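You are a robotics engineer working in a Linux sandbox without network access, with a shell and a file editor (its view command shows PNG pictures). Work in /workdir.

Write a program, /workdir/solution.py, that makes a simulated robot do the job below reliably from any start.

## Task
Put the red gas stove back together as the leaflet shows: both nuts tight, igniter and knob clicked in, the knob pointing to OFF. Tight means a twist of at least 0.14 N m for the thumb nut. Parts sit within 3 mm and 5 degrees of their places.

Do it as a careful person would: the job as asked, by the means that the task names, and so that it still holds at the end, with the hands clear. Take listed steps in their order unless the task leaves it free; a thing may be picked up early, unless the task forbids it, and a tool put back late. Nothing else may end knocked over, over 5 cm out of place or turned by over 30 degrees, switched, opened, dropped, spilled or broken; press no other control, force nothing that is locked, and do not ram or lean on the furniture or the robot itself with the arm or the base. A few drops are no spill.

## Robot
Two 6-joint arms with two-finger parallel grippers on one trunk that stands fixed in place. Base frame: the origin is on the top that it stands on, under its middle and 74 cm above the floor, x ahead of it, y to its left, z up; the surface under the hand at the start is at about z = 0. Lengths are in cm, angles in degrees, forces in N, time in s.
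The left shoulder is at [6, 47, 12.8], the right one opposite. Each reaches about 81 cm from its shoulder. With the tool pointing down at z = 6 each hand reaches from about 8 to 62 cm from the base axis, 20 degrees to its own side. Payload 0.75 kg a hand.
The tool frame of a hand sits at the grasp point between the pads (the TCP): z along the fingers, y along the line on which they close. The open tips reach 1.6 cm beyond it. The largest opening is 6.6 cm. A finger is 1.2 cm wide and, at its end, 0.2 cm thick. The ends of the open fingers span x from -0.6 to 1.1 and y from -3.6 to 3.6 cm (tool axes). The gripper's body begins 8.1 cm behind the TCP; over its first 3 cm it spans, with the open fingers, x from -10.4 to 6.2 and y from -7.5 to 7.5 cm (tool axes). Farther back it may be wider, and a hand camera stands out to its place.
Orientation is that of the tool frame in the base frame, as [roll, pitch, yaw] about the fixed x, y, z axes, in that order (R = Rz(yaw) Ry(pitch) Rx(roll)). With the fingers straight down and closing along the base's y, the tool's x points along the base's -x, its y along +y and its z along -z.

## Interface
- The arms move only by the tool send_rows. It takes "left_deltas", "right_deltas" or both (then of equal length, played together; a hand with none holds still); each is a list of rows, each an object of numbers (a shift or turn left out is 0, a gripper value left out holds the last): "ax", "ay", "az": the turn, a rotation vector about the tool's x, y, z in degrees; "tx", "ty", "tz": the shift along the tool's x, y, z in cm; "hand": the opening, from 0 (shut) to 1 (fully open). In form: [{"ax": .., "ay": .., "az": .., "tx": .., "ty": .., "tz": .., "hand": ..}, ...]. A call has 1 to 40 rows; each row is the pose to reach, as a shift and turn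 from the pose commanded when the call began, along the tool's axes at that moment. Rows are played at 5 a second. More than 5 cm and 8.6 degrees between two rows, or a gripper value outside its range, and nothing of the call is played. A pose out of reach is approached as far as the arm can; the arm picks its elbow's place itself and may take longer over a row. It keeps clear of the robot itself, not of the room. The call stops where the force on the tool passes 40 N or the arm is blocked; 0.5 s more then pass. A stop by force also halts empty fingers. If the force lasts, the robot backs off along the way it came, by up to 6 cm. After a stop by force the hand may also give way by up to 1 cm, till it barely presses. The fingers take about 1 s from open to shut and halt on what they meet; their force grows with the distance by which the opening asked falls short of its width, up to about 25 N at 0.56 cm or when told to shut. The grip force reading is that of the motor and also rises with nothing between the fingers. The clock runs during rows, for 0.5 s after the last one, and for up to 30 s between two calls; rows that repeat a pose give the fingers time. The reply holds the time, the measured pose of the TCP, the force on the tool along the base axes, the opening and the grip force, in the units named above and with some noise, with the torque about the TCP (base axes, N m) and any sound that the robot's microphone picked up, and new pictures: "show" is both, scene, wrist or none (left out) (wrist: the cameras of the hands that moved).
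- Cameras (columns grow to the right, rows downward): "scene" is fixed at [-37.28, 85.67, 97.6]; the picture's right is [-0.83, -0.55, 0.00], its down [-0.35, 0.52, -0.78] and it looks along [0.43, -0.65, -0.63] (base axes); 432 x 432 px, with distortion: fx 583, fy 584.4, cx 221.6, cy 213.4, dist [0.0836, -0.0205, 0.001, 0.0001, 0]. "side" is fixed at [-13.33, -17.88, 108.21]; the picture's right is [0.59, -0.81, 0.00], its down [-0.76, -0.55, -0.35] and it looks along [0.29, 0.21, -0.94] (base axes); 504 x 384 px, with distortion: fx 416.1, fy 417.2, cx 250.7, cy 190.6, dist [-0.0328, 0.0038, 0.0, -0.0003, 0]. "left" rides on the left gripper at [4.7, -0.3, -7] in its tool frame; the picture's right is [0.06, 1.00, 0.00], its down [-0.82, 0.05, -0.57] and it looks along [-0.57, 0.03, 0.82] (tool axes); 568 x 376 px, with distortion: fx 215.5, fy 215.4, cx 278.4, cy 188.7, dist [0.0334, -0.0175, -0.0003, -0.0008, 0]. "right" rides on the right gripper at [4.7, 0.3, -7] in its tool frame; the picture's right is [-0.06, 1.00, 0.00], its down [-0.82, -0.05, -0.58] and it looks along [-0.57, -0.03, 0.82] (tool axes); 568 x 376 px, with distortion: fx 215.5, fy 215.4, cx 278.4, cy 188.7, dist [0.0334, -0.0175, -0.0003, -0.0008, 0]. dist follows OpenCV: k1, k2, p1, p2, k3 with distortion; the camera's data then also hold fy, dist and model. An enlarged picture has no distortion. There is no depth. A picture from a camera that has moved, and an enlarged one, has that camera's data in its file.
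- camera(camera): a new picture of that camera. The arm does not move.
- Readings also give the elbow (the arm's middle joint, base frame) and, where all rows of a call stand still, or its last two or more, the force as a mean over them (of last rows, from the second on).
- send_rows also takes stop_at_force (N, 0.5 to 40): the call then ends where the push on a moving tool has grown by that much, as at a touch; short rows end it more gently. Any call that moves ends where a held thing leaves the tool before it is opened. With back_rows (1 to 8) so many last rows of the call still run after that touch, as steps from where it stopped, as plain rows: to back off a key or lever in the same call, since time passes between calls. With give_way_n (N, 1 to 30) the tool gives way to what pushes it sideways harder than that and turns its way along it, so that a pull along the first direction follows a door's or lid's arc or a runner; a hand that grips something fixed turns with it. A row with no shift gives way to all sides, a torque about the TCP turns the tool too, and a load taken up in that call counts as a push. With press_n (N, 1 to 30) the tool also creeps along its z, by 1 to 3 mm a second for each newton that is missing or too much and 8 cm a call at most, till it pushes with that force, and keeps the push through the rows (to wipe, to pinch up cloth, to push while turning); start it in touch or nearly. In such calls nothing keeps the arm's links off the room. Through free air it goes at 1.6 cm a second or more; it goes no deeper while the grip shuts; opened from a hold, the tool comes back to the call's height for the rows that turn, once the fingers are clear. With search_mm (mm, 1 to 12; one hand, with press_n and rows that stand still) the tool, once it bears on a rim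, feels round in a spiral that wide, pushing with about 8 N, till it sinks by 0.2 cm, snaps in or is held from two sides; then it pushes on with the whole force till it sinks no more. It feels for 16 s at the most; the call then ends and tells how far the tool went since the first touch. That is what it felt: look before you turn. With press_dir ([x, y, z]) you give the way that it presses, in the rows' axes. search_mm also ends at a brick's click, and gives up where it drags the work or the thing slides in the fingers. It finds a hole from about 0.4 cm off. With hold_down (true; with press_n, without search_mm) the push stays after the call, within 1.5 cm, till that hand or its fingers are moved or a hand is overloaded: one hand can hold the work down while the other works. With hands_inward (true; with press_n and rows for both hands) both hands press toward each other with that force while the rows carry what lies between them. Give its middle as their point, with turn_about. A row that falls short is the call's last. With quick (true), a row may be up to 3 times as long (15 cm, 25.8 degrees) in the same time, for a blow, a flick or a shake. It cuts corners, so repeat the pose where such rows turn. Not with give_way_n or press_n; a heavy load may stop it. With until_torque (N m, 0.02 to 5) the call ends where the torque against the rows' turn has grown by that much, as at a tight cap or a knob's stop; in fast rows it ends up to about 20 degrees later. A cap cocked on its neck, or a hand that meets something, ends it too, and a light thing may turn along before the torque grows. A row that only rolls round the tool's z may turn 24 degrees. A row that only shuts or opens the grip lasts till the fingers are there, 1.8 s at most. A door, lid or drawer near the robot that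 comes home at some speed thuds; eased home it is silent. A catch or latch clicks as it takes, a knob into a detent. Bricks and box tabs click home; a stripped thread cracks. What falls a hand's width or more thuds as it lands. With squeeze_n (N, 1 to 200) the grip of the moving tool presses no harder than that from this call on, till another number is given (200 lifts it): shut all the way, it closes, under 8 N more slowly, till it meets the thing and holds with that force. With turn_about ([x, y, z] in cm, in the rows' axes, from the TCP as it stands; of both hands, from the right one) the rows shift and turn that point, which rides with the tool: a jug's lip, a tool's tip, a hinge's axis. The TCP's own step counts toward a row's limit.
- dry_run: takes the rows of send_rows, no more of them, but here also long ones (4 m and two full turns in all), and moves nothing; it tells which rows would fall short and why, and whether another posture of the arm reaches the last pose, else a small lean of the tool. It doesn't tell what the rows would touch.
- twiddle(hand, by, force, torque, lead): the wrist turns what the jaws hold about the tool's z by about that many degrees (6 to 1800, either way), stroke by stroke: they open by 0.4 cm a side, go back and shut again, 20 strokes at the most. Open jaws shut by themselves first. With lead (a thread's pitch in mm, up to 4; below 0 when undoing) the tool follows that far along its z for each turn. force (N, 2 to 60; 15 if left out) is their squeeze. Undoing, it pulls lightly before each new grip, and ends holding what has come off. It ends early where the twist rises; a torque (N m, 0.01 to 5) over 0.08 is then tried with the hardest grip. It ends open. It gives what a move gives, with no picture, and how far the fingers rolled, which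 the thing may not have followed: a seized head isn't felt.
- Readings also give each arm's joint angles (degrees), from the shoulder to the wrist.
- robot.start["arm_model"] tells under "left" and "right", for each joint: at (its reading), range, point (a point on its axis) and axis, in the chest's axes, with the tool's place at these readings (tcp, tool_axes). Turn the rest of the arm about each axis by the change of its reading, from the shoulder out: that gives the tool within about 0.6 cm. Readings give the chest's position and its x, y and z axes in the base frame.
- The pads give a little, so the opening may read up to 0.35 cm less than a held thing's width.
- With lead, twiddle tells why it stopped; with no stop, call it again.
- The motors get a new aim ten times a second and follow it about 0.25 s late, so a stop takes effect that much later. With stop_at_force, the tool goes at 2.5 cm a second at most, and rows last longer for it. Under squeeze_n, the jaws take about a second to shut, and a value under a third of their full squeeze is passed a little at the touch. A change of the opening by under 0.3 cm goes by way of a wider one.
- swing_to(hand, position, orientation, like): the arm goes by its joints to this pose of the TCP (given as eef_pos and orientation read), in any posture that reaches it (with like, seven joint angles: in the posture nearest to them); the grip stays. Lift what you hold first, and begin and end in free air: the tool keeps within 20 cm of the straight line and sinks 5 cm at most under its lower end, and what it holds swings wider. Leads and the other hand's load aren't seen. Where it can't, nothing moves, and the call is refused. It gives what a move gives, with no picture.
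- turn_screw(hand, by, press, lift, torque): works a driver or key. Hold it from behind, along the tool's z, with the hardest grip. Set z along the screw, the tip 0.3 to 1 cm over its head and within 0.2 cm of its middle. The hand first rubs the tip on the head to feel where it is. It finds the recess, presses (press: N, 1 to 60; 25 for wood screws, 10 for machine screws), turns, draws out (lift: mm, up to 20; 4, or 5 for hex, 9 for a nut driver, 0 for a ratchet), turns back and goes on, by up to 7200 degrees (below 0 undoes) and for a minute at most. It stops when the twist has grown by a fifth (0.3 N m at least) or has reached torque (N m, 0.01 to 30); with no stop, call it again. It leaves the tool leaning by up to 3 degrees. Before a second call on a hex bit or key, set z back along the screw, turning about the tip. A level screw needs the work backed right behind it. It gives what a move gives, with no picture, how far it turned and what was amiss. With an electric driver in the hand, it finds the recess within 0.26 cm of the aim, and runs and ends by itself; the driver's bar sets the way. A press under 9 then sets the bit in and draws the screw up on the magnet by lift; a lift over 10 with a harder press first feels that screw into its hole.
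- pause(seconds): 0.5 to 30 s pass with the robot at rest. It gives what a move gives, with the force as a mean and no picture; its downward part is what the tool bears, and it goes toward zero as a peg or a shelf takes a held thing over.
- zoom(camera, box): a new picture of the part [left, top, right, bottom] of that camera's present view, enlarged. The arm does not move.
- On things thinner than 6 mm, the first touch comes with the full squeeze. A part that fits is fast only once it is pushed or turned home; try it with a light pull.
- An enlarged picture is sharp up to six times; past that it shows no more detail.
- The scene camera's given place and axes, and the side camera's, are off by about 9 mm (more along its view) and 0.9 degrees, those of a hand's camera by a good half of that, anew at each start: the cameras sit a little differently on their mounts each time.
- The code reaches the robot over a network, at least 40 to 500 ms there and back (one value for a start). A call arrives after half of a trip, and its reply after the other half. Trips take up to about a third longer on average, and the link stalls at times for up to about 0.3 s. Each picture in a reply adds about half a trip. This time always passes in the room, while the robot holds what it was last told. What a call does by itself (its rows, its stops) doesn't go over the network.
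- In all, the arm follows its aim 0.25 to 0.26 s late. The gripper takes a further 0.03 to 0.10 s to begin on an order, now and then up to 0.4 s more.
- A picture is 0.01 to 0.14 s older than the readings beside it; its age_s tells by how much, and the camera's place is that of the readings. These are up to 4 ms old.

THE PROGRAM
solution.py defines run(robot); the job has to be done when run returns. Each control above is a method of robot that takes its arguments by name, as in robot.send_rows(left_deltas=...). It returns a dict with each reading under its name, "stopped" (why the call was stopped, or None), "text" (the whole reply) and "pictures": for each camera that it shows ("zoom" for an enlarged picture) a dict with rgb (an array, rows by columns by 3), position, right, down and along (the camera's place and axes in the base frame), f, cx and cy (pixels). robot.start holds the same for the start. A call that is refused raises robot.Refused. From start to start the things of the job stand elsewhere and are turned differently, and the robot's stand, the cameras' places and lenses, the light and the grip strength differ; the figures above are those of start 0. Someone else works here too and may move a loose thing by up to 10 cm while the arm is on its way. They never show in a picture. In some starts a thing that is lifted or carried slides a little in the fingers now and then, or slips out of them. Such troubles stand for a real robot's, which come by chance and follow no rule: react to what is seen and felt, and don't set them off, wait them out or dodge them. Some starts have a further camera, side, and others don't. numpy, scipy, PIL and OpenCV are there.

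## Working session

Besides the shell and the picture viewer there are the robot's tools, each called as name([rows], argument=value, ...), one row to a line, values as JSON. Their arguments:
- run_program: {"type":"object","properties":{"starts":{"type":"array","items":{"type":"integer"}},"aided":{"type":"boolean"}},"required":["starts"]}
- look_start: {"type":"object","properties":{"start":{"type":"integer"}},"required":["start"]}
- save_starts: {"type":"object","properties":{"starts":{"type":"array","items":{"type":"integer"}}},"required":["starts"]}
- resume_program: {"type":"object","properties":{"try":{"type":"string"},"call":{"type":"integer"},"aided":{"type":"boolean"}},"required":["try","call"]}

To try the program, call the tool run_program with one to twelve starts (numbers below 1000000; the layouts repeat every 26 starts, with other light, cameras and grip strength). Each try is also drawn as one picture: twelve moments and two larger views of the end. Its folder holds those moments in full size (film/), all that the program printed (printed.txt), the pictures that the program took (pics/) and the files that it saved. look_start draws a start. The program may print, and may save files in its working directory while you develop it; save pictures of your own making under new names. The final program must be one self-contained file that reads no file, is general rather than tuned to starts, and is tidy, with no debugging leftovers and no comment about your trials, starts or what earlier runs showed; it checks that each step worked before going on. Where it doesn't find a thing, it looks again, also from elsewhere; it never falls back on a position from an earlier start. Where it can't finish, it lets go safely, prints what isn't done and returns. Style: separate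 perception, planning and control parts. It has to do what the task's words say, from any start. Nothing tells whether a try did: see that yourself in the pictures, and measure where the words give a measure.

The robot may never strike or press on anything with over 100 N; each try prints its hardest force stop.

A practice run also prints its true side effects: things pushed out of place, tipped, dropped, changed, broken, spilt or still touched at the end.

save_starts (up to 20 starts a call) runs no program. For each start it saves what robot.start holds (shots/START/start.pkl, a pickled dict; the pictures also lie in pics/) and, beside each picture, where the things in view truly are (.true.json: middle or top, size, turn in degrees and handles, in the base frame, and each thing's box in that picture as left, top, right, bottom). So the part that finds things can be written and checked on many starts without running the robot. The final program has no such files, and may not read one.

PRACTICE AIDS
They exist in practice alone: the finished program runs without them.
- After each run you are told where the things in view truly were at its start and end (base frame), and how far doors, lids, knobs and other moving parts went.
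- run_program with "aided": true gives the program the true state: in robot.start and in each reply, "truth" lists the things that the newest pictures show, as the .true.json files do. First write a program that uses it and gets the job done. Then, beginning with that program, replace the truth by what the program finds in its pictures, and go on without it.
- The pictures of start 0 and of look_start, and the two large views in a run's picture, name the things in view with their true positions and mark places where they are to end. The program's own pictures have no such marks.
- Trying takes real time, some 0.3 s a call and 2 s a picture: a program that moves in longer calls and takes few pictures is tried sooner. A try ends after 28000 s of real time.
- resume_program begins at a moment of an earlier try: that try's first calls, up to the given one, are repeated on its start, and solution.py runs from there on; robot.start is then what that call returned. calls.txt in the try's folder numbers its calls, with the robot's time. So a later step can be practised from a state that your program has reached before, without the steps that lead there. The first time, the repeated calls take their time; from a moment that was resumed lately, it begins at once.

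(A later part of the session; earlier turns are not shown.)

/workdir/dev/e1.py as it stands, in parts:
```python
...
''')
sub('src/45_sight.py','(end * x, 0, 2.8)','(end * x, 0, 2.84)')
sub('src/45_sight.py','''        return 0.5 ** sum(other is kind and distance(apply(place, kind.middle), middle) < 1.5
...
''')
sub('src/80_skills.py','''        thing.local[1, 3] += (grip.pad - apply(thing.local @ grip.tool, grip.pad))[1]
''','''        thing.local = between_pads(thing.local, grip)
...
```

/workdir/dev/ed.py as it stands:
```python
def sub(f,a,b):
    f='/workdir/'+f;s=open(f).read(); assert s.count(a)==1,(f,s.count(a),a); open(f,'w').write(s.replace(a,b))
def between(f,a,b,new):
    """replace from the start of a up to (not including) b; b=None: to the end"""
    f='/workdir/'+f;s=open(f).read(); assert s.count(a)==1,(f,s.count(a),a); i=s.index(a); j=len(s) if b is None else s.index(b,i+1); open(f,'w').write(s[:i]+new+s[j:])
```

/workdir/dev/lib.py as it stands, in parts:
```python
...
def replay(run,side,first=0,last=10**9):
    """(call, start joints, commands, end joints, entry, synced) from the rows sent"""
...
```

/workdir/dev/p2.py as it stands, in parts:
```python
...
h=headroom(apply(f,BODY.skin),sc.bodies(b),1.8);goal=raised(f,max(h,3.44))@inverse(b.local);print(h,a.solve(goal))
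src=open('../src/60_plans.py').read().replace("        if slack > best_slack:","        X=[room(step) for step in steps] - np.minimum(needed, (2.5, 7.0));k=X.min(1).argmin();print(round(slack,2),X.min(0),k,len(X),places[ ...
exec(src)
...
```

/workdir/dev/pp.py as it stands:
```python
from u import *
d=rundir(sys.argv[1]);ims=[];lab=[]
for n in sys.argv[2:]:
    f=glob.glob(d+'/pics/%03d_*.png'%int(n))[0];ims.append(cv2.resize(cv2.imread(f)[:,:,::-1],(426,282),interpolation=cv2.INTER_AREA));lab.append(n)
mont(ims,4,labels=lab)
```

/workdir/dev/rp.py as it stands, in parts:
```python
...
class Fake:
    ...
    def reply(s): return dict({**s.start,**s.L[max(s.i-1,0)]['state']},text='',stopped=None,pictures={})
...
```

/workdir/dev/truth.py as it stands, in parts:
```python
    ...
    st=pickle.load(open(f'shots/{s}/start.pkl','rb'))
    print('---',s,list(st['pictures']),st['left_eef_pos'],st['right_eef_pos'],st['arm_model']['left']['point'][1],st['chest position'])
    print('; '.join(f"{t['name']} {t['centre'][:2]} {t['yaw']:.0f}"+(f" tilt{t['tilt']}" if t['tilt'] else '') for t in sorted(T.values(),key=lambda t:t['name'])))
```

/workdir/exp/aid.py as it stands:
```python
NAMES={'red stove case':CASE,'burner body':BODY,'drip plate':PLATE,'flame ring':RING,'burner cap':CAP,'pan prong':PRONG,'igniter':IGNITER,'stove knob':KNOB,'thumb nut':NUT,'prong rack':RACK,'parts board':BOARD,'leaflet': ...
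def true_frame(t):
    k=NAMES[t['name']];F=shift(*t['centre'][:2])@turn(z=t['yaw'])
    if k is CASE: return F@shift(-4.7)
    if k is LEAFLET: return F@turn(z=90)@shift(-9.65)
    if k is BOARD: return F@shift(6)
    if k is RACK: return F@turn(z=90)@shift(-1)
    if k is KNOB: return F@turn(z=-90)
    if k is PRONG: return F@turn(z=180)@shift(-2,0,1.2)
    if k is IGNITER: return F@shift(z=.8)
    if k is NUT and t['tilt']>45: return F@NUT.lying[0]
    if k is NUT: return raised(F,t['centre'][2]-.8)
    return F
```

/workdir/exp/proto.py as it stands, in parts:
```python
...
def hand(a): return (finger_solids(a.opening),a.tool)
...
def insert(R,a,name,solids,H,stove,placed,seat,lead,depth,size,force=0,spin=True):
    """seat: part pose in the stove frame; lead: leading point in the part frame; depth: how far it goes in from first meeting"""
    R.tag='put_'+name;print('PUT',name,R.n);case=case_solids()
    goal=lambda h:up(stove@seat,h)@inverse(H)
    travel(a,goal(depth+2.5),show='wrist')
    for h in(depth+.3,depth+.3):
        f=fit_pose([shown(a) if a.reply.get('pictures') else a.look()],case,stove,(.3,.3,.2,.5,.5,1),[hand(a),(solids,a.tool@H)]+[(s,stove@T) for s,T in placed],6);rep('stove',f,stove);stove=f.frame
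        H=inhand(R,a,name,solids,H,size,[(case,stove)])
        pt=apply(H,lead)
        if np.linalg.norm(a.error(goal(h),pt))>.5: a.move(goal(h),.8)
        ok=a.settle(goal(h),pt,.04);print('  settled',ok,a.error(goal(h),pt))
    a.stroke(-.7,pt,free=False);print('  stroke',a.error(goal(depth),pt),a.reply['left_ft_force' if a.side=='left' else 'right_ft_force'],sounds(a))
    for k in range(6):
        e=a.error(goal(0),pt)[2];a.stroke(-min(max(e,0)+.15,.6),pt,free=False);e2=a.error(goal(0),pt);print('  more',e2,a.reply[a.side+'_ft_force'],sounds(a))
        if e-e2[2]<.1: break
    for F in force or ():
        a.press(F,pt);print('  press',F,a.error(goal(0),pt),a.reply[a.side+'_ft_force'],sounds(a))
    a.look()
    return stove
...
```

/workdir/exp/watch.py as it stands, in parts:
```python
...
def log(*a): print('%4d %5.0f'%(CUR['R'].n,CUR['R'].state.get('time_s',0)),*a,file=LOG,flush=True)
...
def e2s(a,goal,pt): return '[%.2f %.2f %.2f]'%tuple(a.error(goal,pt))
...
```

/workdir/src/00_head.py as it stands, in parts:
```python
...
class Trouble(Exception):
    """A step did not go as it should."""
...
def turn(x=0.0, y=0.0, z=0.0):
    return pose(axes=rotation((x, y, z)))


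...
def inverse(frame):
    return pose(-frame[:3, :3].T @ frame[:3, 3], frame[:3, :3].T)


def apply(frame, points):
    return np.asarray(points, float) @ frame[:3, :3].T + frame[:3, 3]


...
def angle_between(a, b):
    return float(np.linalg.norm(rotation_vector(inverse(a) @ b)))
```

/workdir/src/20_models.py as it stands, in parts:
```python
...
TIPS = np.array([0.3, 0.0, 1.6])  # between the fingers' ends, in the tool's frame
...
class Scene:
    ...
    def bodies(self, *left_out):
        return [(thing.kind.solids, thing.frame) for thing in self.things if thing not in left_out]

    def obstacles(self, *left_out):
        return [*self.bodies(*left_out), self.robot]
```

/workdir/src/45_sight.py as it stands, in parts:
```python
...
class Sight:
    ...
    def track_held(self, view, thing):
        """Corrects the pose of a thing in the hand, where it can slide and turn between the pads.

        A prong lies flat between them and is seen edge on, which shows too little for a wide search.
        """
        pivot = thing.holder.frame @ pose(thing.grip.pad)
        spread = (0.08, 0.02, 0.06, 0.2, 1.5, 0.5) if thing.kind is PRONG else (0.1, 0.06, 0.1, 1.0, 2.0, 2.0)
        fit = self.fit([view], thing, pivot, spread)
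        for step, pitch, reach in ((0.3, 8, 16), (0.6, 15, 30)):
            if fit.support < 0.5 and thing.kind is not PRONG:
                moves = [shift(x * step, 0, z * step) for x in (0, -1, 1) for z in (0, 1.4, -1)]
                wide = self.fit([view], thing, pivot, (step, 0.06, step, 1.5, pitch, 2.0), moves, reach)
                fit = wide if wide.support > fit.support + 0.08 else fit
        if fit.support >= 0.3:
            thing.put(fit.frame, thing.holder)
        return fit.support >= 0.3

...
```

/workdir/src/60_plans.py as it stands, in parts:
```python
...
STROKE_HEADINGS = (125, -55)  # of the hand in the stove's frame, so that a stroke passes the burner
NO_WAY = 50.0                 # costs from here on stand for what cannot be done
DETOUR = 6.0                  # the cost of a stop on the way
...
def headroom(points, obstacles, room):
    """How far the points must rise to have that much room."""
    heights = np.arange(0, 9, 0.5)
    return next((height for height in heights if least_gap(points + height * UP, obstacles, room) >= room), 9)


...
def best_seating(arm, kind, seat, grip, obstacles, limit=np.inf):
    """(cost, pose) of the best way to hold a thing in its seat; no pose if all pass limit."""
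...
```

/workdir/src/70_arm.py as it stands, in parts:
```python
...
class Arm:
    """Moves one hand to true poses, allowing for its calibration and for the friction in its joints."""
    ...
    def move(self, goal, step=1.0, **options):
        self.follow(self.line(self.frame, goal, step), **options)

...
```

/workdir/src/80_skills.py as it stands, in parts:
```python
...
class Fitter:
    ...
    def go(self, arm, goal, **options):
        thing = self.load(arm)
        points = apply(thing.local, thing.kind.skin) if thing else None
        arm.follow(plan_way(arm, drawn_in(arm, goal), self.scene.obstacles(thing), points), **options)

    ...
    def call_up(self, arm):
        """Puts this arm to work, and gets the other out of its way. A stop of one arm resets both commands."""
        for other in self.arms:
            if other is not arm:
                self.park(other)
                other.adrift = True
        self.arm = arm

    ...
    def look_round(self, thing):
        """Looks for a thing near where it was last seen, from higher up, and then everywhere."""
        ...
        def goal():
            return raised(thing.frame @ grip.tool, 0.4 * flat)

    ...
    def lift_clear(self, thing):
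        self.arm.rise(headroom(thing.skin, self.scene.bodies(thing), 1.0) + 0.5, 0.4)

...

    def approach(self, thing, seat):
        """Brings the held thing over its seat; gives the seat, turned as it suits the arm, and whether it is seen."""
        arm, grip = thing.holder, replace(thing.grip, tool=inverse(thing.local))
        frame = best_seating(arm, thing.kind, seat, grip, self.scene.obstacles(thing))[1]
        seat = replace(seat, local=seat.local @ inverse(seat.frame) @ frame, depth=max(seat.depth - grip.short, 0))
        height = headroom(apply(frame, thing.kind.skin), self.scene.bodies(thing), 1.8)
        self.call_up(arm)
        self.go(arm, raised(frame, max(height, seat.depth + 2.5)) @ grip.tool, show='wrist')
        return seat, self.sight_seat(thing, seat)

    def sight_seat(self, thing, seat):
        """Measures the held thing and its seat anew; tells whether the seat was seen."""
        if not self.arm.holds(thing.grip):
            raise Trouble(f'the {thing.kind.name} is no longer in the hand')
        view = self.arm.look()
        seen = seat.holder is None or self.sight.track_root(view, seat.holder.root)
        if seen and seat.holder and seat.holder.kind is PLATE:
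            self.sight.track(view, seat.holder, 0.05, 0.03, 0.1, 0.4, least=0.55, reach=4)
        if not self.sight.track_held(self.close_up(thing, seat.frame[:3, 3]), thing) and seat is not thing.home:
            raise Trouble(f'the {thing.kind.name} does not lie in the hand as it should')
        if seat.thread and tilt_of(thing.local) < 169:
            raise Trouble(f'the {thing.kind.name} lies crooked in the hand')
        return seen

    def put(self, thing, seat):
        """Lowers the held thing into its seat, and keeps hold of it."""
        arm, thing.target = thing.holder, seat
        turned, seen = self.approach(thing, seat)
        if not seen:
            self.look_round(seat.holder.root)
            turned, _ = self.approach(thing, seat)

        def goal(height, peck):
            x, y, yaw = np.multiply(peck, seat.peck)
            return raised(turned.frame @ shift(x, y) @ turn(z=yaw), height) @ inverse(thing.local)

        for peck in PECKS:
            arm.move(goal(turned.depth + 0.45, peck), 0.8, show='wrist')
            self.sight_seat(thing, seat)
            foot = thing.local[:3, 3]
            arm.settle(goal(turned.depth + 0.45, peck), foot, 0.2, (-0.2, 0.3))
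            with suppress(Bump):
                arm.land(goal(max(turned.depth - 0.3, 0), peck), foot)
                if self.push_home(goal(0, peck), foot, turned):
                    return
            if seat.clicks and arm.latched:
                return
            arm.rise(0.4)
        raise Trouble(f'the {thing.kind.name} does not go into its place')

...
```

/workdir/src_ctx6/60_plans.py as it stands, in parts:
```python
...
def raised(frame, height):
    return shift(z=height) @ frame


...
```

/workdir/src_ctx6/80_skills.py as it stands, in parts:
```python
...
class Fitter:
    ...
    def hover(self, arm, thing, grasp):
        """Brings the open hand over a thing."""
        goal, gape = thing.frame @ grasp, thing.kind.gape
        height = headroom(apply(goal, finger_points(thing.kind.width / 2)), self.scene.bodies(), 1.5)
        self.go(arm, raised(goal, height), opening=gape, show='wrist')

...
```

View /workdir/runs/029_start259/film.png

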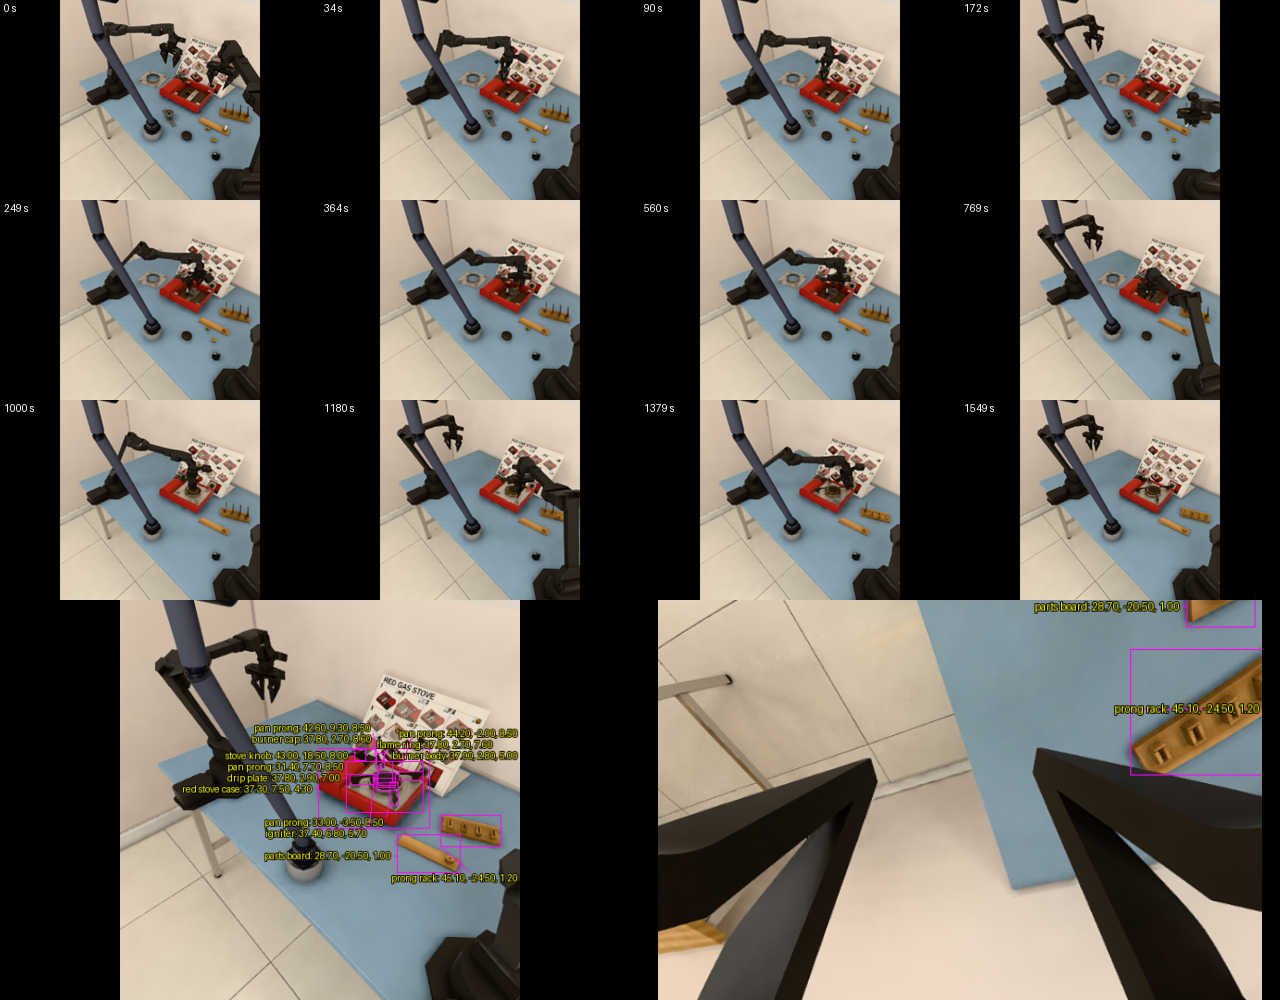

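```bash
cd /workdir; sed -n '/reach_for igniter/,/release igniter/p' runs/026_start231/dev.txt | cut -c1-250; cd dev; python3 - <<'E'
from lib import *
for i,q,cmds,new,e,sync in replay('026_start231','right',28,60):
    r=e['r'];print(i,e['name'],'q',new.round(1),r['right_eef_pos'],r['right_ft_force'],len(cmds))
    if r['right_width']>2 and i>40: break
E
cat p1.py | head -30; ls ../runs/029_start259/pics | grep "left.png" | tr '\n' ' ' | cut -c1-900; grep -n " 5[0-9][0-9]\.\| 6[0-9][0-9]\." ../runs/029_start259/calls.txt | sed -n '1p;$p'
```

```text
  21    95 reach_for igniter right lean 32 cost 8.1 to stove
  22   128   fit 1 board  0.80/172 [0.31 -0.15 -0.02|-0.0 -0.3 0.0] z -0.02
  22   128   fit 2 igniter  0.82/66 [-0.03 -0.00 -0.02|-0.1 -0.0 0.0] z 0.78
  24   134   settle [0.04 0.05 -0.01]
  25   134   fit 3 igniter  0.57/364 [0.02 0.06 0.03|-0.0 -0.4 0.0] z 0.81
  25   134   reach_for True
  27   140   lift igniter width 1.07
  27   140 put igniter right to stove
  29   154   fit 4 stove  0.74/538 [-0.18 0.04 0.01|0.3 -0.1 0.1] z 0.01
  30   154   fit 5 igniter  0.59/364 [0.00 -0.02 -0.00|-0.3 0.2 0.0] z 7.91
  30   154   held igniter True [-0.00 0.01 0.00|-0.1 -0.3 -0.0]
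  31   162   fit 6 stove  0.74/440 [0.03 -0.03 0.06|0.5 -0.1 0.1] z 0.07
  32   162   fit 7 igniter  0.67/364 [0.00 -0.00 0.01|-0.0 -0.0 -0.0] z 4.05
  32   162   held igniter True [0.00 0.00 -0.01|-0.0 0.0 -0.0]
  35   171   settle [-0.06 -0.06 -0.16]
  38   177   land [0.00 -0.02 0.28]
  40   182   sink [0.03 0.00 0.90][2.2, 8.8, 9.0]
  41   186   !! right stopped in row 3 (right hand): it sank and bears again, or is held from two sides; the commanded pose is now the measured one the right tool went since the first touch: [0.1, 0.17, -0.86] | heard: snap | stopped in row 3 (right 
  41   186 TROUBLE Trouble stopped in row 3 (right hand): it sank and bears again, or is held from two sides 
  41   186   put ['heard: snap'] lean 34
  44   192   release igniter True [0.00 0.00 0.00|0.0 0.0 -45.9] TRUE [ 4.  -0.   5.7] foot 2.9 yaw 149 tilt 0 (mine [4.  0.  5.7] y-46 t0)
28 send_rows q [  68.3   58.8   31.8  -18.8   58.8 -150.5] [35.62, 12.62, 12.06] [2.9, 8.2, 3.6] 40
29 send_rows q [  68.3   59.3   32.3  -18.9   58.4 -150.3] [35.61, 12.59, 11.23] [-3.4, -6.6, 0.7] 2
31 send_rows q [  68.5   60.5   37.   -20.3   53.5 -148.1] [35.42, 12.55, 7.38] [4.2, 11.4, 1.5] 8
33 send_rows q [  68.3   60.2   38.2  -20.1   52.4 -148.3] [35.46, 12.43, 7.06] [1.2, 2.8, -3.8] 4
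34 send_rows q [  68.5   60.2   37.4  -19.8   53.5 -148.4] [35.3, 12.49, 7.54] [4.2, 9.6, 0.1] 4
35 send_rows q [  68.5   60.    37.7  -20.3   53.  -148.1] [35.41, 12.48, 7.56] [4.0, 12.3, 1.2] 4
36 send_rows q [  68.5   60.1   37.7  -20.3   53.  -148.1] [35.41, 12.49, 7.57] [-1.1, -1.3, -1.2] 4
37 send_rows q [  68.5   60.1   37.5  -20.4   52.8 -148.2] [35.5, 12.61, 7.69] [0.5, 0.0, -1.3] 4
38 send_rows q [  68.5   60.5   37.4  -20.4   53.  -148.1] [35.47, 12.53, 7.25] [-3.2, -9.4, -0.5] 8
39 send_rows q [  68.5   60.5   37.5  -20.5   52.9 -147.9] [35.45, 12.52, 7.2] [-1.7, 0.0, 5.0] 6
40 send_rows q [  68.5   60.4   37.8  -20.8   52.5 -147.5] [35.48, 12.55, 7.17] [2.2, 8.8, 9.0] 6
41 send_rows q [  68.6   60.6   39.7  -22.    49.3 -145.5] [35.56, 12.81, 6.3] [2.2, 9.1, 5.0] 3
42 send_rows q [  68.6   60.6   39.7  -21.9   49.6 -145.6] [35.51, 12.74, 6.28] [-3.7, -9.6, -2.0] 2
from lib import *
import time,types
from multiprocessing import Pool
class FakeArm:
    def __init__(s,h): s.side=h;s.chain=chain_of(h);s.offsets=np.zeros(6);s.mishaps=[]
def scene_of(s):
    A=[FakeArm('left'),FakeArm('right')];sc=Scene([a.chain.shoulder for a in A]);sc.things=true_things(s)
    P=sorted(sc.all(PRONG),key=lambda t:apply(inverse(sc.one(RACK).frame),t.frame[:3,3])[1]);sc.things=[t for t in sc.things if t.kind is not PRONG]+P
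    return sc,A
def lean_of(T): return np.degrees(np.arctan2(-T[2,0],-T[2,2]))
def route(sc,A,t,seat,spare):
    txt=''
    for k in range(5):
        m=plan_step(sc,A,t,seat,spare)
        if m is None: txt+='FAIL';break
        txt+='%s%d'%(m.arm.side[0].upper(),round(lean_of(m.grip.tool)))+'b'*(m.grip.cost>0)+('(%.0f)'%m.cost if m.cost>5 else '')+('{%.1f}'%g if (g:=stand_gap(m.arm,m.source@m.grip.tool))<2.2 else '');t.put(m.seat.frame,m.seat.holder)
        if m.seat is seat: break
    return txt
def job(s):
    sc,A=scene_of(s);txt='%2d'%s;t0=time.time()
    for t,seat,spare in leaflet_steps(sc,A):
        txt+=' '+t.kind.name.split()[-1][:2]+':'+route(sc,A,t,seat,spare)
        t.put(seat.frame,seat.holder)
    return txt+' %.0fs'%(time.time()-t0)
if __name__=='__main__':
    with Pool(2) as p: print('\n'.join(p.map(job,[int(a) for a in sys.argv[1:]] or range(26))))
000_left.png 003_left.png 005_left.png 006_left.png 008_left.png 017_left.png 019_left.png 020_left.png 022_left.png 035_left.png 037_left.png 038_left.png 040_left.png 072_left.png 078_left.png 081_left.png 094_left.png 097_left.png 129_left.png 138_left.png 140_left.png 149_left.png 164_left.png 180_left.png 193_left.png 205_left.png 215_left.png 228_left.png 241_left.png 248_left.png 250_left.png 399_left.png 401_left.png 404_left.png 405_left.png 417_left.png 418_left.png 420_left.png 425_left.png 428_left.png 436_left.png 438_left.png 440_left.png 446_left.png 448_left.png 458_left.png 460_left.png 491_left.png 497_left.png 500_left.png 502_left.png 503_left.png 511_left.png 513_left.png 542_left.png 545_left.png 548_left.png 549_left.png 558_left.png 560_left.png 594_left.png 598_left.png 601_left.png 602_left.png 614_left.png 616_left.png 658_left.png 665_left.png 667_left.png 673
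177:177 501.6 s send_rows
265:265 699.4 s send_rows
```

```bash
cd /workdir/dev; python3 - <<'E'
from ed import *
sub('src/45_sight.py','''for z in (0, 1.4, -1)]
''','''for z in (0, 1.4, -1)]
                moves += [turn(y=multiple * pitch) for multiple in (2, -2, 3, -3, 4, -4)]
''')
f='src/80_skills.py'
between(f,'    def approach(','    def sight_seat(','''    def hover(self, thing, seat):
        """Brings the held thing over its seat; gives the seat, turned as it suits the arm."""
        arm, grip = thing.holder, replace(thing.grip, tool=inverse(thing.local))
        cost, frame = best_seating(arm, thing.kind, seat, grip, self.scene.obstacles(thing))
        if cost >= NO_WAY and angle_between(grip.tool, thing.grip.tool) > SLIGHT_TURN and seat is not thing.home:
            raise Trouble(f'the {thing.kind.name} has turned too far in the hand')
        seat = replace(seat, local=seat.local @ inverse(seat.frame) @ frame, depth=max(seat.depth - grip.short, 0))
        height = headroom(apply(frame, thing.kind.skin), self.scene.bodies(thing), 1.8)
        self.call_up(arm)
        self.go(arm, raised(frame, max(height, seat.depth + 2.5)) @ grip.tool, show='wrist')
        return seat

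    def approach(self, thing, seat):
        """Hovers over the seat, and does so anew if that has moved or the thing has turned in the hand."""
        held, turned = thing.local, self.hover(thing, seat)
        if not self.sight_seat(thing, seat):
            self.look_round(seat.holder.root)
        elif angle_between(held, thing.local) < SLIGHT_TURN:
            return turned
        turned = self.hover(thing, seat)
        self.sight_seat(thing, seat)
        return turned

''')
sub(f,'''        turned, seen = self.approach(thing, seat)
        if not seen:
            self.look_round(seat.holder.root)
            turned, _ = self.approach(thing, seat)
''','''        turned = self.approach(thing, seat)
''')
sub(f,'''            arm.move(goal(turned.depth + 0.45, peck), 0.8, show='wrist')
            self.sight_seat(thing, seat)
''','''            held = thing.local
            arm.move(goal(turned.depth + 0.45, peck), 0.8, show='wrist')
            self.sight_seat(thing, seat)
            if angle_between(held, thing.local) > SLIGHT_TURN:
                self.lift_clear(thing)
                turned = self.approach(thing, seat)
                continue
''')
sub('src/60_plans.py','''NO_WAY = 50.0 ''','''SLIGHT_TURN = 10              # how far a thing may turn in the hand before its move is planned anew
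NO_WAY = 50.0 ''')
E
cd ..; cat > exp/i1.py <<'E'


# ---- experiment: first steps only ----
_ls=leaflet_steps
def leaflet_steps(scene,arms): return itertools.islice(_ls(scene,arms),1)
_mv=Arm.move
def mv_(s,goal,*a,**k):
    _mv(s,goal,*a,**k)
    if s.opening<1.5: log('    move',e2s(s,goal,TIPS),apply(s.frame,TIPS).round(2),s.reply[s.side+'_ft_force'],s.reply[s.side+'_grasp_force'])
Arm.move=mv_
E
./mk.sh exp/aid.py exp/watch.py exp/i1.py exp/j2.py; cd dev; python3 pp.py 029_start259 399 401 404 405 417 418 420 425
```

```text
(no output)
```

View /workdir/view/a.png

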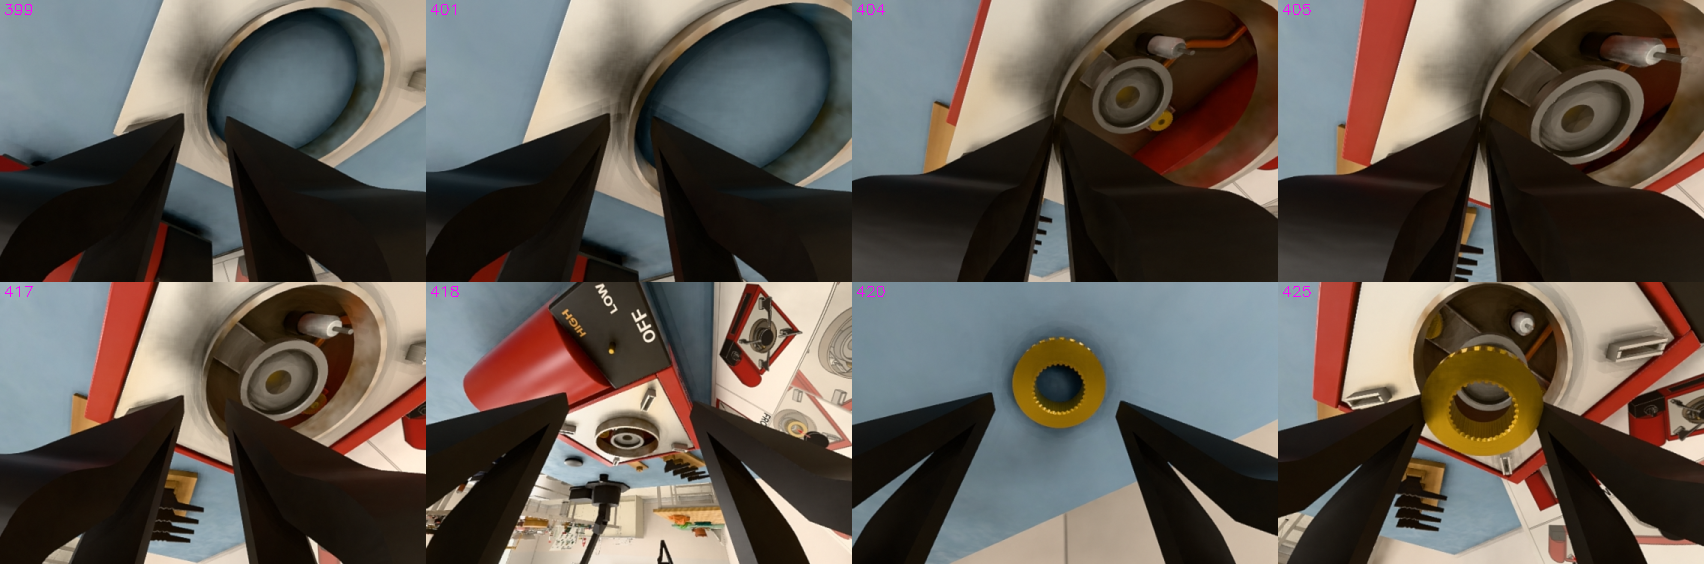

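run_program(starts=[257,283,309,335,361,387,413,439], aided=true)

```text
start 257: the program ran to its end; ended at 195 s after 54 calls; force stops 0; side effects: none; picture: runs/030_start257/film.png
truly, at the start (base frame, cm): red stove case middle [36.6, 11.8, 4.3], turned -91.0 degrees; burner body middle [30.0, 53.7, 2.4], turned -157.0 degrees; drip plate middle [48.8, 42.7, 1.0], turned 74.0 degrees; flame ring middle [28.5, 34.4, 0.9], turned -91.0 degrees; burner cap middle [15.9, -0.7, 0.8], turned 161.0 degrees; pan prong middle [44.6, -8.8, 3.4], turned 177.0 degrees; pan prong middle [44.4, -12.8, 3.4], turned 177.0 degrees; pan prong middle [44.2, -16.8, 3.4], turned 177.0 degrees; pan prong middle [44.0, -20.8, 3.4], turned 177.0 degrees; igniter middle [27.1, -20.8, 3.6], turned -102.0 degrees; stove knob middle [14.2, -11.0, 1.4], turned -27.0 degrees; thumb nut middle [47.1, -33.2, 0.8], turned 52.0 degrees; thumb nut middle [24.0, -29.5, 0.8], turned 133.0 degrees; parts board middle [28.4, -14.9, 1.0], turned -102.0 degrees; prong rack middle [43.3, -14.7, 1.2], turned -93.0 degrees; leaflet middle [61.4, 7.6, 13.3], turned -86.0 degrees
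truly, at the end (base frame, cm): red stove case middle [36.6, 11.7, 4.3], turned -91.0 degrees; burner body middle [30.0, 53.7, 2.4], turned -157.0 degrees; drip plate middle [48.8, 42.7, 1.0], turned 74.0 degrees; flame ring middle [28.5, 34.4, 0.9], turned -91.0 degrees; burner cap middle [15.9, -0.7, 0.8], turned 161.0 degrees; pan prong middle [44.6, -8.8, 3.4], turned 177.0 degrees; pan prong middle [44.4, -12.8, 3.4], turned 177.0 degrees; pan prong middle [44.2, -16.8, 3.4], turned 177.0 degrees; pan prong middle [44.0, -20.8, 3.4], turned 177.0 degrees; igniter middle [36.6, 12.4, 5.7], turned 59.0 degrees; stove knob middle [14.2, -11.0, 1.4], turned -27.0 degrees; thumb nut middle [47.1, -33.2, 0.8], turned 52.0 degrees; thumb nut middle [24.0, -29.5, 0.8], turned 133.0 degrees; parts board middle [28.3, -14.9, 1.0], turned -102.0 degrees
The stove is put together.

start 283: the program ran to its end; ended at 194 s after 57 calls; force stops 0; side effects: none; picture: runs/030_start283/film.png
truly, at the start (base frame, cm): red stove case middle [36.6, 11.8, 4.3], turned -91.0 degrees; burner body middle [30.0, 53.7, 2.4], turned -157.0 degrees; drip plate middle [48.8, 42.7, 1.0], turned 74.0 degrees; flame ring middle [28.5, 34.4, 0.9], turned -91.0 degrees; burner cap middle [15.9, -0.7, 0.8], turned 161.0 degrees; pan prong middle [44.6, -8.8, 3.4], turned 177.0 degrees; pan prong middle [44.4, -12.8, 3.4], turned 177.0 degrees; pan prong middle [44.2, -16.8, 3.4], turned 177.0 degrees; pan prong middle [44.0, -20.8, 3.4], turned 177.0 degrees; igniter middle [27.1, -20.8, 3.6], turned -102.0 degrees; stove knob middle [14.2, -11.0, 1.4], turned -27.0 degrees; thumb nut middle [47.1, -33.2, 0.8], turned 52.0 degrees; thumb nut middle [24.0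, -29.5, 0.8], turned 133.0 degrees; parts board middle [28.4, -14.9, 1.0], turned -102.0 degrees; prong rack middle [43.3, -14.7, 1.2], turned -93.0 degrees; leaflet middle [61.4, 7.6, 13.3], turned -86.0 degrees
truly, at the end (base frame, cm): red stove case middle [36.6, 11.7, 4.3], turned -91.0 degrees; burner body middle [30.0, 53.7, 2.4], turned -157.0 degrees; drip plate middle [48.8, 42.7, 1.0], turned 74.0 degrees; flame ring middle [28.5, 34.4, 0.9], turned -91.0 degrees; burner cap middle [15.9, -0.7, 0.8], turned 161.0 degrees; pan prong middle [44.6, -8.8, 3.4], turned 177.0 degrees; pan prong middle [44.4, -12.8, 3.4], turned 177.0 degrees; pan prong middle [44.2, -16.8, 3.4], turned 177.0 degrees; pan prong middle [44.0, -20.8, 3.4], turned 177.0 degrees; igniter middle [36.6, 12.4, 5.7], turned -151.0 degrees; stove knob middle [14.2, -11.0, 1.4], turned -27.0 degrees; thumb nut middle [47.1, -33.2, 0.8], turned 52.0 degrees; thumb nut middle [24.0, -29.5, 0.8], turned 133.0 degrees; parts board middle [28.3, -14.9, 1.0], turned -103.0 degrees
The stove is put together.

start 309: the program ran to its end; ended at 215 s after 63 calls; force stops 0; side effects: none; picture: runs/030_start309/film.png
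truly, at the start (base frame, cm): red stove case middle [36.6, 11.8, 4.3], turned -91.0 degrees; burner body middle [30.0, 53.7, 2.4], turned -157.0 degrees; drip plate middle [48.8, 42.7, 1.0], turned 74.0 degrees; flame ring middle [28.5, 34.4, 0.9], turned -91.0 degrees; burner cap middle [15.9, -0.7, 0.8], turned 161.0 degrees; pan prong middle [44.6, -8.8, 3.4], turned 177.0 degrees; pan prong middle [44.4, -12.8, 3.4], turned 177.0 degrees; pan prong middle [44.2, -16.8, 3.4], turned 177.0 degrees; pan prong middle [44.0, -20.8, 3.4], turned 177.0 degrees; igniter middle [27.1, -20.7, 3.6], turned -102.0 degrees; stove knob middle [14.2, -11.0, 1.4], turned -27.0 degrees; thumb nut middle [47.1, -33.2, 0.8], turned 52.0 degrees; thumb nut middle [24.0, -29.5, 0.8], turned 133.0 degrees; parts board middle [28.4, -14.9, 1.0], turned -102.0 degrees; prong rack middle [43.3, -14.7, 1.2], turned -93.0 degrees; leaflet middle [61.4, 7.6, 13.3], turned -86.0 degrees
truly, at the end (base frame, cm): red stove case middle [36.6, 11.7, 4.3], turned -91.0 degrees; burner body middle [30.0, 53.7, 2.4], turned -157.0 degrees; drip plate middle [48.8, 42.7, 1.0], turned 74.0 degrees; flame ring middle [28.5, 34.4, 0.9], turned -91.0 degrees; burner cap middle [15.9, -0.7, 0.8], turned 161.0 degrees; pan prong middle [44.6, -8.8, 3.4], turned 177.0 degrees; pan prong middle [44.4, -12.8, 3.4], turned 177.0 degrees; pan prong middle [44.2, -16.8, 3.4], turned 177.0 degrees; pan prong middle [44.0, -20.8, 3.4], turned 177.0 degrees; igniter middle [36.6, 12.4, 5.7], turned 60.0 degrees; stove knob middle [14.2, -11.0, 1.4], turned -27.0 degrees; thumb nut middle [47.1, -33.2, 0.8], turned 52.0 degrees; thumb nut middle [24.0, -29.5, 0.8], turned 133.0 degrees; parts board middle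 [28.4, -14.7, 1.0], turned -102.0 degrees
WRONG leaflet
The stove is put together.

start 335: the program ran to its end; ended at 224 s after 60 calls; force stops 0; side effects: none; picture: runs/030_start335/film.png
truly, at the start (base frame, cm): red stove case middle [36.6, 11.8, 4.3], turned -91.0 degrees; burner body middle [30.0, 53.7, 2.4], turned -157.0 degrees; drip plate middle [48.8, 42.7, 1.0], turned 74.0 degrees; flame ring middle [28.5, 34.4, 0.9], turned -91.0 degrees; burner cap middle [15.9, -0.7, 0.8], turned 161.0 degrees; pan prong middle [44.6, -8.8, 3.4], turned 177.0 degrees; pan prong middle [44.4, -12.8, 3.4], turned 177.0 degrees; pan prong middle [44.2, -16.8, 3.4], turned 177.0 degrees; pan prong middle [44.0, -20.8, 3.4], turned 177.0 degrees; igniter middle [27.1, -20.7, 3.6], turned -102.0 degrees; stove knob middle [14.2, -11.0, 1.4], turned -27.0 degrees; thumb nut middle [47.1, -33.2, 0.8], turned 52.0 degrees; thumb nut middle [24.0, -29.5, 0.8], turned 133.0 degrees; parts board middle [28.4, -14.9, 1.0], turned -102.0 degrees; prong rack middle [43.3, -14.7, 1.2], turned -93.0 degrees; leaflet middle [61.4, 7.6, 13.3], turned -86.0 degrees
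truly, at the end (base frame, cm): red stove case middle [36.6, 11.7, 4.3], turned -91.0 degrees; burner body middle [30.0, 53.7, 2.4], turned -157.0 degrees; drip plate middle [48.8, 42.7, 1.0], turned 74.0 degrees; flame ring middle [28.5, 34.4, 0.9], turned -91.0 degrees; burner cap middle [15.9, -0.7, 0.8], turned 161.0 degrees; pan prong middle [44.6, -8.8, 3.4], turned 177.0 degrees; pan prong middle [44.4, -12.8, 3.4], turned 177.0 degrees; pan prong middle [44.2, -16.8, 3.4], turned 177.0 degrees; pan prong middle [44.0, -20.8, 3.4], turned 177.0 degrees; igniter middle [36.6, 12.4, 5.7], turned 60.0 degrees; stove knob middle [14.2, -11.0, 1.4], turned -27.0 degrees; thumb nut middle [47.1, -33.2, 0.8], turned 52.0 degrees; thumb nut middle [24.0, -29.5, 0.8], turned 133.0 degrees; parts board middle [28.5, -14.7, 1.0], turned -102.0 degrees
The stove is put together.

start 361: the program ran to its end; ended at 203 s after 55 calls; force stops 0; side effects: none; picture: runs/030_start361/film.png
truly, at the start (base frame, cm): red stove case middle [36.6, 11.8, 4.3], turned -91.0 degrees; burner body middle [30.0, 53.7, 2.4], turned -157.0 degrees; drip plate middle [48.8, 42.7, 1.0], turned 74.0 degrees; flame ring middle [28.5, 34.4, 0.9], turned -91.0 degrees; burner cap middle [15.9, -0.7, 0.8], turned 161.0 degrees; pan prong middle [44.6, -8.8, 3.4], turned 177.0 degrees; pan prong middle [44.4, -12.8, 3.4], turned 177.0 degrees; pan prong middle [44.2, -16.8, 3.4], turned 177.0 degrees; pan prong middle [44.0, -20.8, 3.4], turned 177.0 degrees; igniter middle [27.1, -20.8, 3.6], turned -102.0 degrees; stove knob middle [14.2, -11.0, 1.4], turned -27.0 degrees; thumb nut middle [47.1, -33.2, 0.8], turned 52.0 degrees; thumb nut middle [24.0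, -29.5, 0.8], turned 133.0 degrees; parts board middle [28.4, -14.9, 1.0], turned -102.0 degrees; leaflet middle [61.4, 7.6, 13.3], turned -86.0 degrees; prong rack middle [43.3, -14.7, 1.2], turned -93.0 degrees
truly, at the end (base frame, cm): red stove case middle [36.6, 11.7, 4.3], turned -91.0 degrees; burner body middle [30.0, 53.7, 2.4], turned -157.0 degrees; drip plate middle [48.8, 42.7, 1.0], turned 74.0 degrees; flame ring middle [28.5, 34.4, 0.9], turned -91.0 degrees; burner cap middle [15.9, -0.7, 0.8], turned 161.0 degrees; pan prong middle [44.6, -8.8, 3.4], turned 177.0 degrees; pan prong middle [44.4, -12.8, 3.4], turned 177.0 degrees; pan prong middle [44.2, -16.8, 3.4], turned 177.0 degrees; pan prong middle [44.0, -20.8, 3.4], turned 177.0 degrees; igniter middle [36.6, 12.4, 5.7], turned 59.0 degrees; stove knob middle [14.2, -11.0, 1.4], turned -27.0 degrees; thumb nut middle [47.1, -33.2, 0.8], turned 52.0 degrees; thumb nut middle [24.0, -29.5, 0.8], turned 133.0 degrees; parts board middle [28.4, -14.9, 1.0], turned -102.0 degrees
The stove is put together.

start 387: the program ran to its end; ended at 1109 s after 566 calls; force stops 0; side effects: none; picture: runs/030_start387/film.png
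truly, at the start (base frame, cm): red stove case middle [36.6, 11.8, 4.3], turned -91.0 degrees; burner body middle [30.0, 53.7, 2.4], turned -157.0 degrees; drip plate middle [48.8, 42.7, 1.0], turned 74.0 degrees; flame ring middle [28.5, 34.4, 0.9], turned -91.0 degrees; burner cap middle [15.9, -0.7, 0.8], turned 161.0 degrees; pan prong middle [44.6, -8.8, 3.4], turned 177.0 degrees; pan prong middle [44.4, -12.8, 3.4], turned 177.0 degrees; pan prong middle [44.2, -16.8, 3.4], turned 177.0 degrees; pan prong middle [44.0, -20.8, 3.4], turned 177.0 degrees; igniter middle [27.1, -20.8, 3.6], turned -102.0 degrees; stove knob middle [14.2, -11.0, 1.4], turned -27.0 degrees; thumb nut middle [47.1, -33.2, 0.8], turned 52.0 degrees; thumb nut middle [24.0, -29.5, 0.8], turned 133.0 degrees; parts board middle [28.4, -14.9, 1.0], turned -102.0 degrees; prong rack middle [43.3, -14.7, 1.2], turned -93.0 degrees; leaflet middle [61.4, 7.6, 13.3], turned -86.0 degrees
truly, at the end (base frame, cm): red stove case middle [36.6, 11.8, 4.3], turned -91.0 degrees; burner body middle [30.0, 53.7, 2.4], turned -157.0 degrees; drip plate middle [48.8, 42.7, 1.0], turned 74.0 degrees; flame ring middle [28.5, 34.4, 0.9], turned -91.0 degrees; burner cap middle [15.9, -0.7, 0.8], turned 161.0 degrees; pan prong middle [44.6, -8.8, 3.4], turned 177.0 degrees; pan prong middle [44.4, -12.8, 3.4], turned 177.0 degrees; pan prong middle [44.2, -16.8, 3.4], turned 177.0 degrees; pan prong middle [44.0, -20.8, 3.4], turned 177.0 degrees; igniter middle [30.6, -22.1, 1.3], turned 109.0 degrees; stove knob middle [14.2, -11.0, 1.4], turned -27.0 degrees; thumb nut middle [47.1, -33.2, 0.8], turned 52.0 degrees; thumb nut middle [24.0, -29.5, 0.8], turned 133.0 degrees
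Trying again: the igniter has turned too far in the hand.
Trying again: the igniter does not go into its place.
Trying again: the igniter does not go into its place.
Trying again: the igniter does not go into its place.
Trying again: the igniter does not go into its place.
Trying again: the igniter does not go into its place.
Giving up: the igniter could not be fitted. Not fitted: igniter, burner body, first nut, second nut, drip plate, flame ring, burner cap, first prong, second prong, third prong, fourth prong, knob.

start 413: the program ran to its end; ended at 230 s after 65 calls; force stops 0; side effects: none; picture: runs/030_start413/film.png
truly, at the start (base frame, cm): red stove case middle [36.6, 11.8, 4.3], turned -91.0 degrees; burner body middle [30.0, 53.7, 2.4], turned -157.0 degrees; drip plate middle [48.8, 42.7, 1.0], turned 74.0 degrees; flame ring middle [28.5, 34.4, 0.9], turned -91.0 degrees; burner cap middle [15.9, -0.7, 0.8], turned 161.0 degrees; pan prong middle [44.6, -8.8, 3.4], turned 177.0 degrees; pan prong middle [44.4, -12.8, 3.4], turned 177.0 degrees; pan prong middle [44.2, -16.8, 3.4], turned 177.0 degrees; pan prong middle [44.0, -20.8, 3.4], turned 177.0 degrees; igniter middle [27.1, -20.7, 3.6], turned -102.0 degrees; stove knob middle [14.2, -11.0, 1.4], turned -27.0 degrees; thumb nut middle [47.1, -33.2, 0.8], turned 52.0 degrees; thumb nut middle [24.0, -29.5, 0.8], turned 133.0 degrees; parts board middle [28.4, -14.9, 1.0], turned -102.0 degrees; leaflet middle [61.4, 7.6, 13.3], turned -86.0 degrees; prong rack middle [43.3, -14.7, 1.2], turned -93.0 degrees
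truly, at the end (base frame, cm): red stove case middle [36.6, 11.7, 4.3], turned -91.0 degrees; burner body middle [30.0, 53.7, 2.4], turned -157.0 degrees; drip plate middle [48.8, 42.7, 1.0], turned 74.0 degrees; flame ring middle [28.5, 34.4, 0.9], turned -91.0 degrees; burner cap middle [15.9, -0.7, 0.8], turned 161.0 degrees; pan prong middle [44.6, -8.8, 3.4], turned 177.0 degrees; pan prong middle [44.4, -12.8, 3.4], turned 177.0 degrees; pan prong middle [44.2, -16.8, 3.4], turned 177.0 degrees; pan prong middle [44.0, -20.8, 3.4], turned 177.0 degrees; igniter middle [36.6, 12.4, 5.7], turned 58.0 degrees; stove knob middle [14.2, -11.0, 1.4], turned -27.0 degrees; thumb nut middle [47.1, -33.2, 0.8], turned 52.0 degrees; thumb nut middle [24.0, -29.5, 0.8], turned 133.0 degrees; parts board middle [28.3, -14.9, 1.0], turned -103.0 degrees
The stove is put together.

start 439: the program ran to its end; ended at 223 s after 67 calls; force stops 0; side effects: none; picture: runs/030_start439/film.png
truly, at the start (base frame, cm): red stove case middle [36.6, 11.8, 4.3], turned -91.0 degrees; burner body middle [30.0, 53.7, 2.4], turned -157.0 degrees; drip plate middle [48.8, 42.7, 1.0], turned 74.0 degrees; flame ring middle [28.5, 34.4, 0.9], turned -91.0 degrees; burner cap middle [15.9, -0.7, 0.8], turned 161.0 degrees; pan prong middle [44.6, -8.8, 3.4], turned 177.0 degrees; pan prong middle [44.4, -12.8, 3.4], turned 177.0 degrees; pan prong middle [44.2, -16.8, 3.4], turned 177.0 degrees; pan prong middle [44.0, -20.8, 3.4], turned 177.0 degrees; igniter middle [27.1, -20.8, 3.6], turned -102.0 degrees; stove knob middle [14.2, -11.0, 1.4], turned -27.0 degrees; thumb nut middle [47.1, -33.2, 0.8], turned 52.0 degrees; thumb nut middle [24.0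, -29.5, 0.8], turned 133.0 degrees; parts board middle [28.4, -14.9, 1.0], turned -102.0 degrees; prong rack middle [43.3, -14.7, 1.2], turned -93.0 degrees; leaflet middle [61.4, 7.6, 13.3], turned -86.0 degrees
truly, at the end (base frame, cm): red stove case middle [36.6, 11.7, 4.3], turned -91.0 degrees; burner body middle [30.0, 53.7, 2.4], turned -157.0 degrees; drip plate middle [48.8, 42.7, 1.0], turned 74.0 degrees; flame ring middle [28.5, 34.4, 0.9], turned -91.0 degrees; burner cap middle [15.9, -0.7, 0.8], turned 161.0 degrees; pan prong middle [44.6, -8.8, 3.4], turned 177.0 degrees; pan prong middle [44.4, -12.8, 3.4], turned 177.0 degrees; pan prong middle [44.2, -16.8, 3.4], turned 177.0 degrees; pan prong middle [44.0, -20.8, 3.4], turned 177.0 degrees; igniter middle [36.6, 12.4, 5.7], turned 60.0 degrees; stove knob middle [14.2, -11.0, 1.4], turned -27.0 degrees; thumb nut middle [47.1, -33.2, 0.8], turned 52.0 degrees; thumb nut middle [24.0, -29.5, 0.8], turned 133.0 degrees; parts board middle [28.4, -14.7, 1.0], turned -102.0 degrees
The stove is put together.
```

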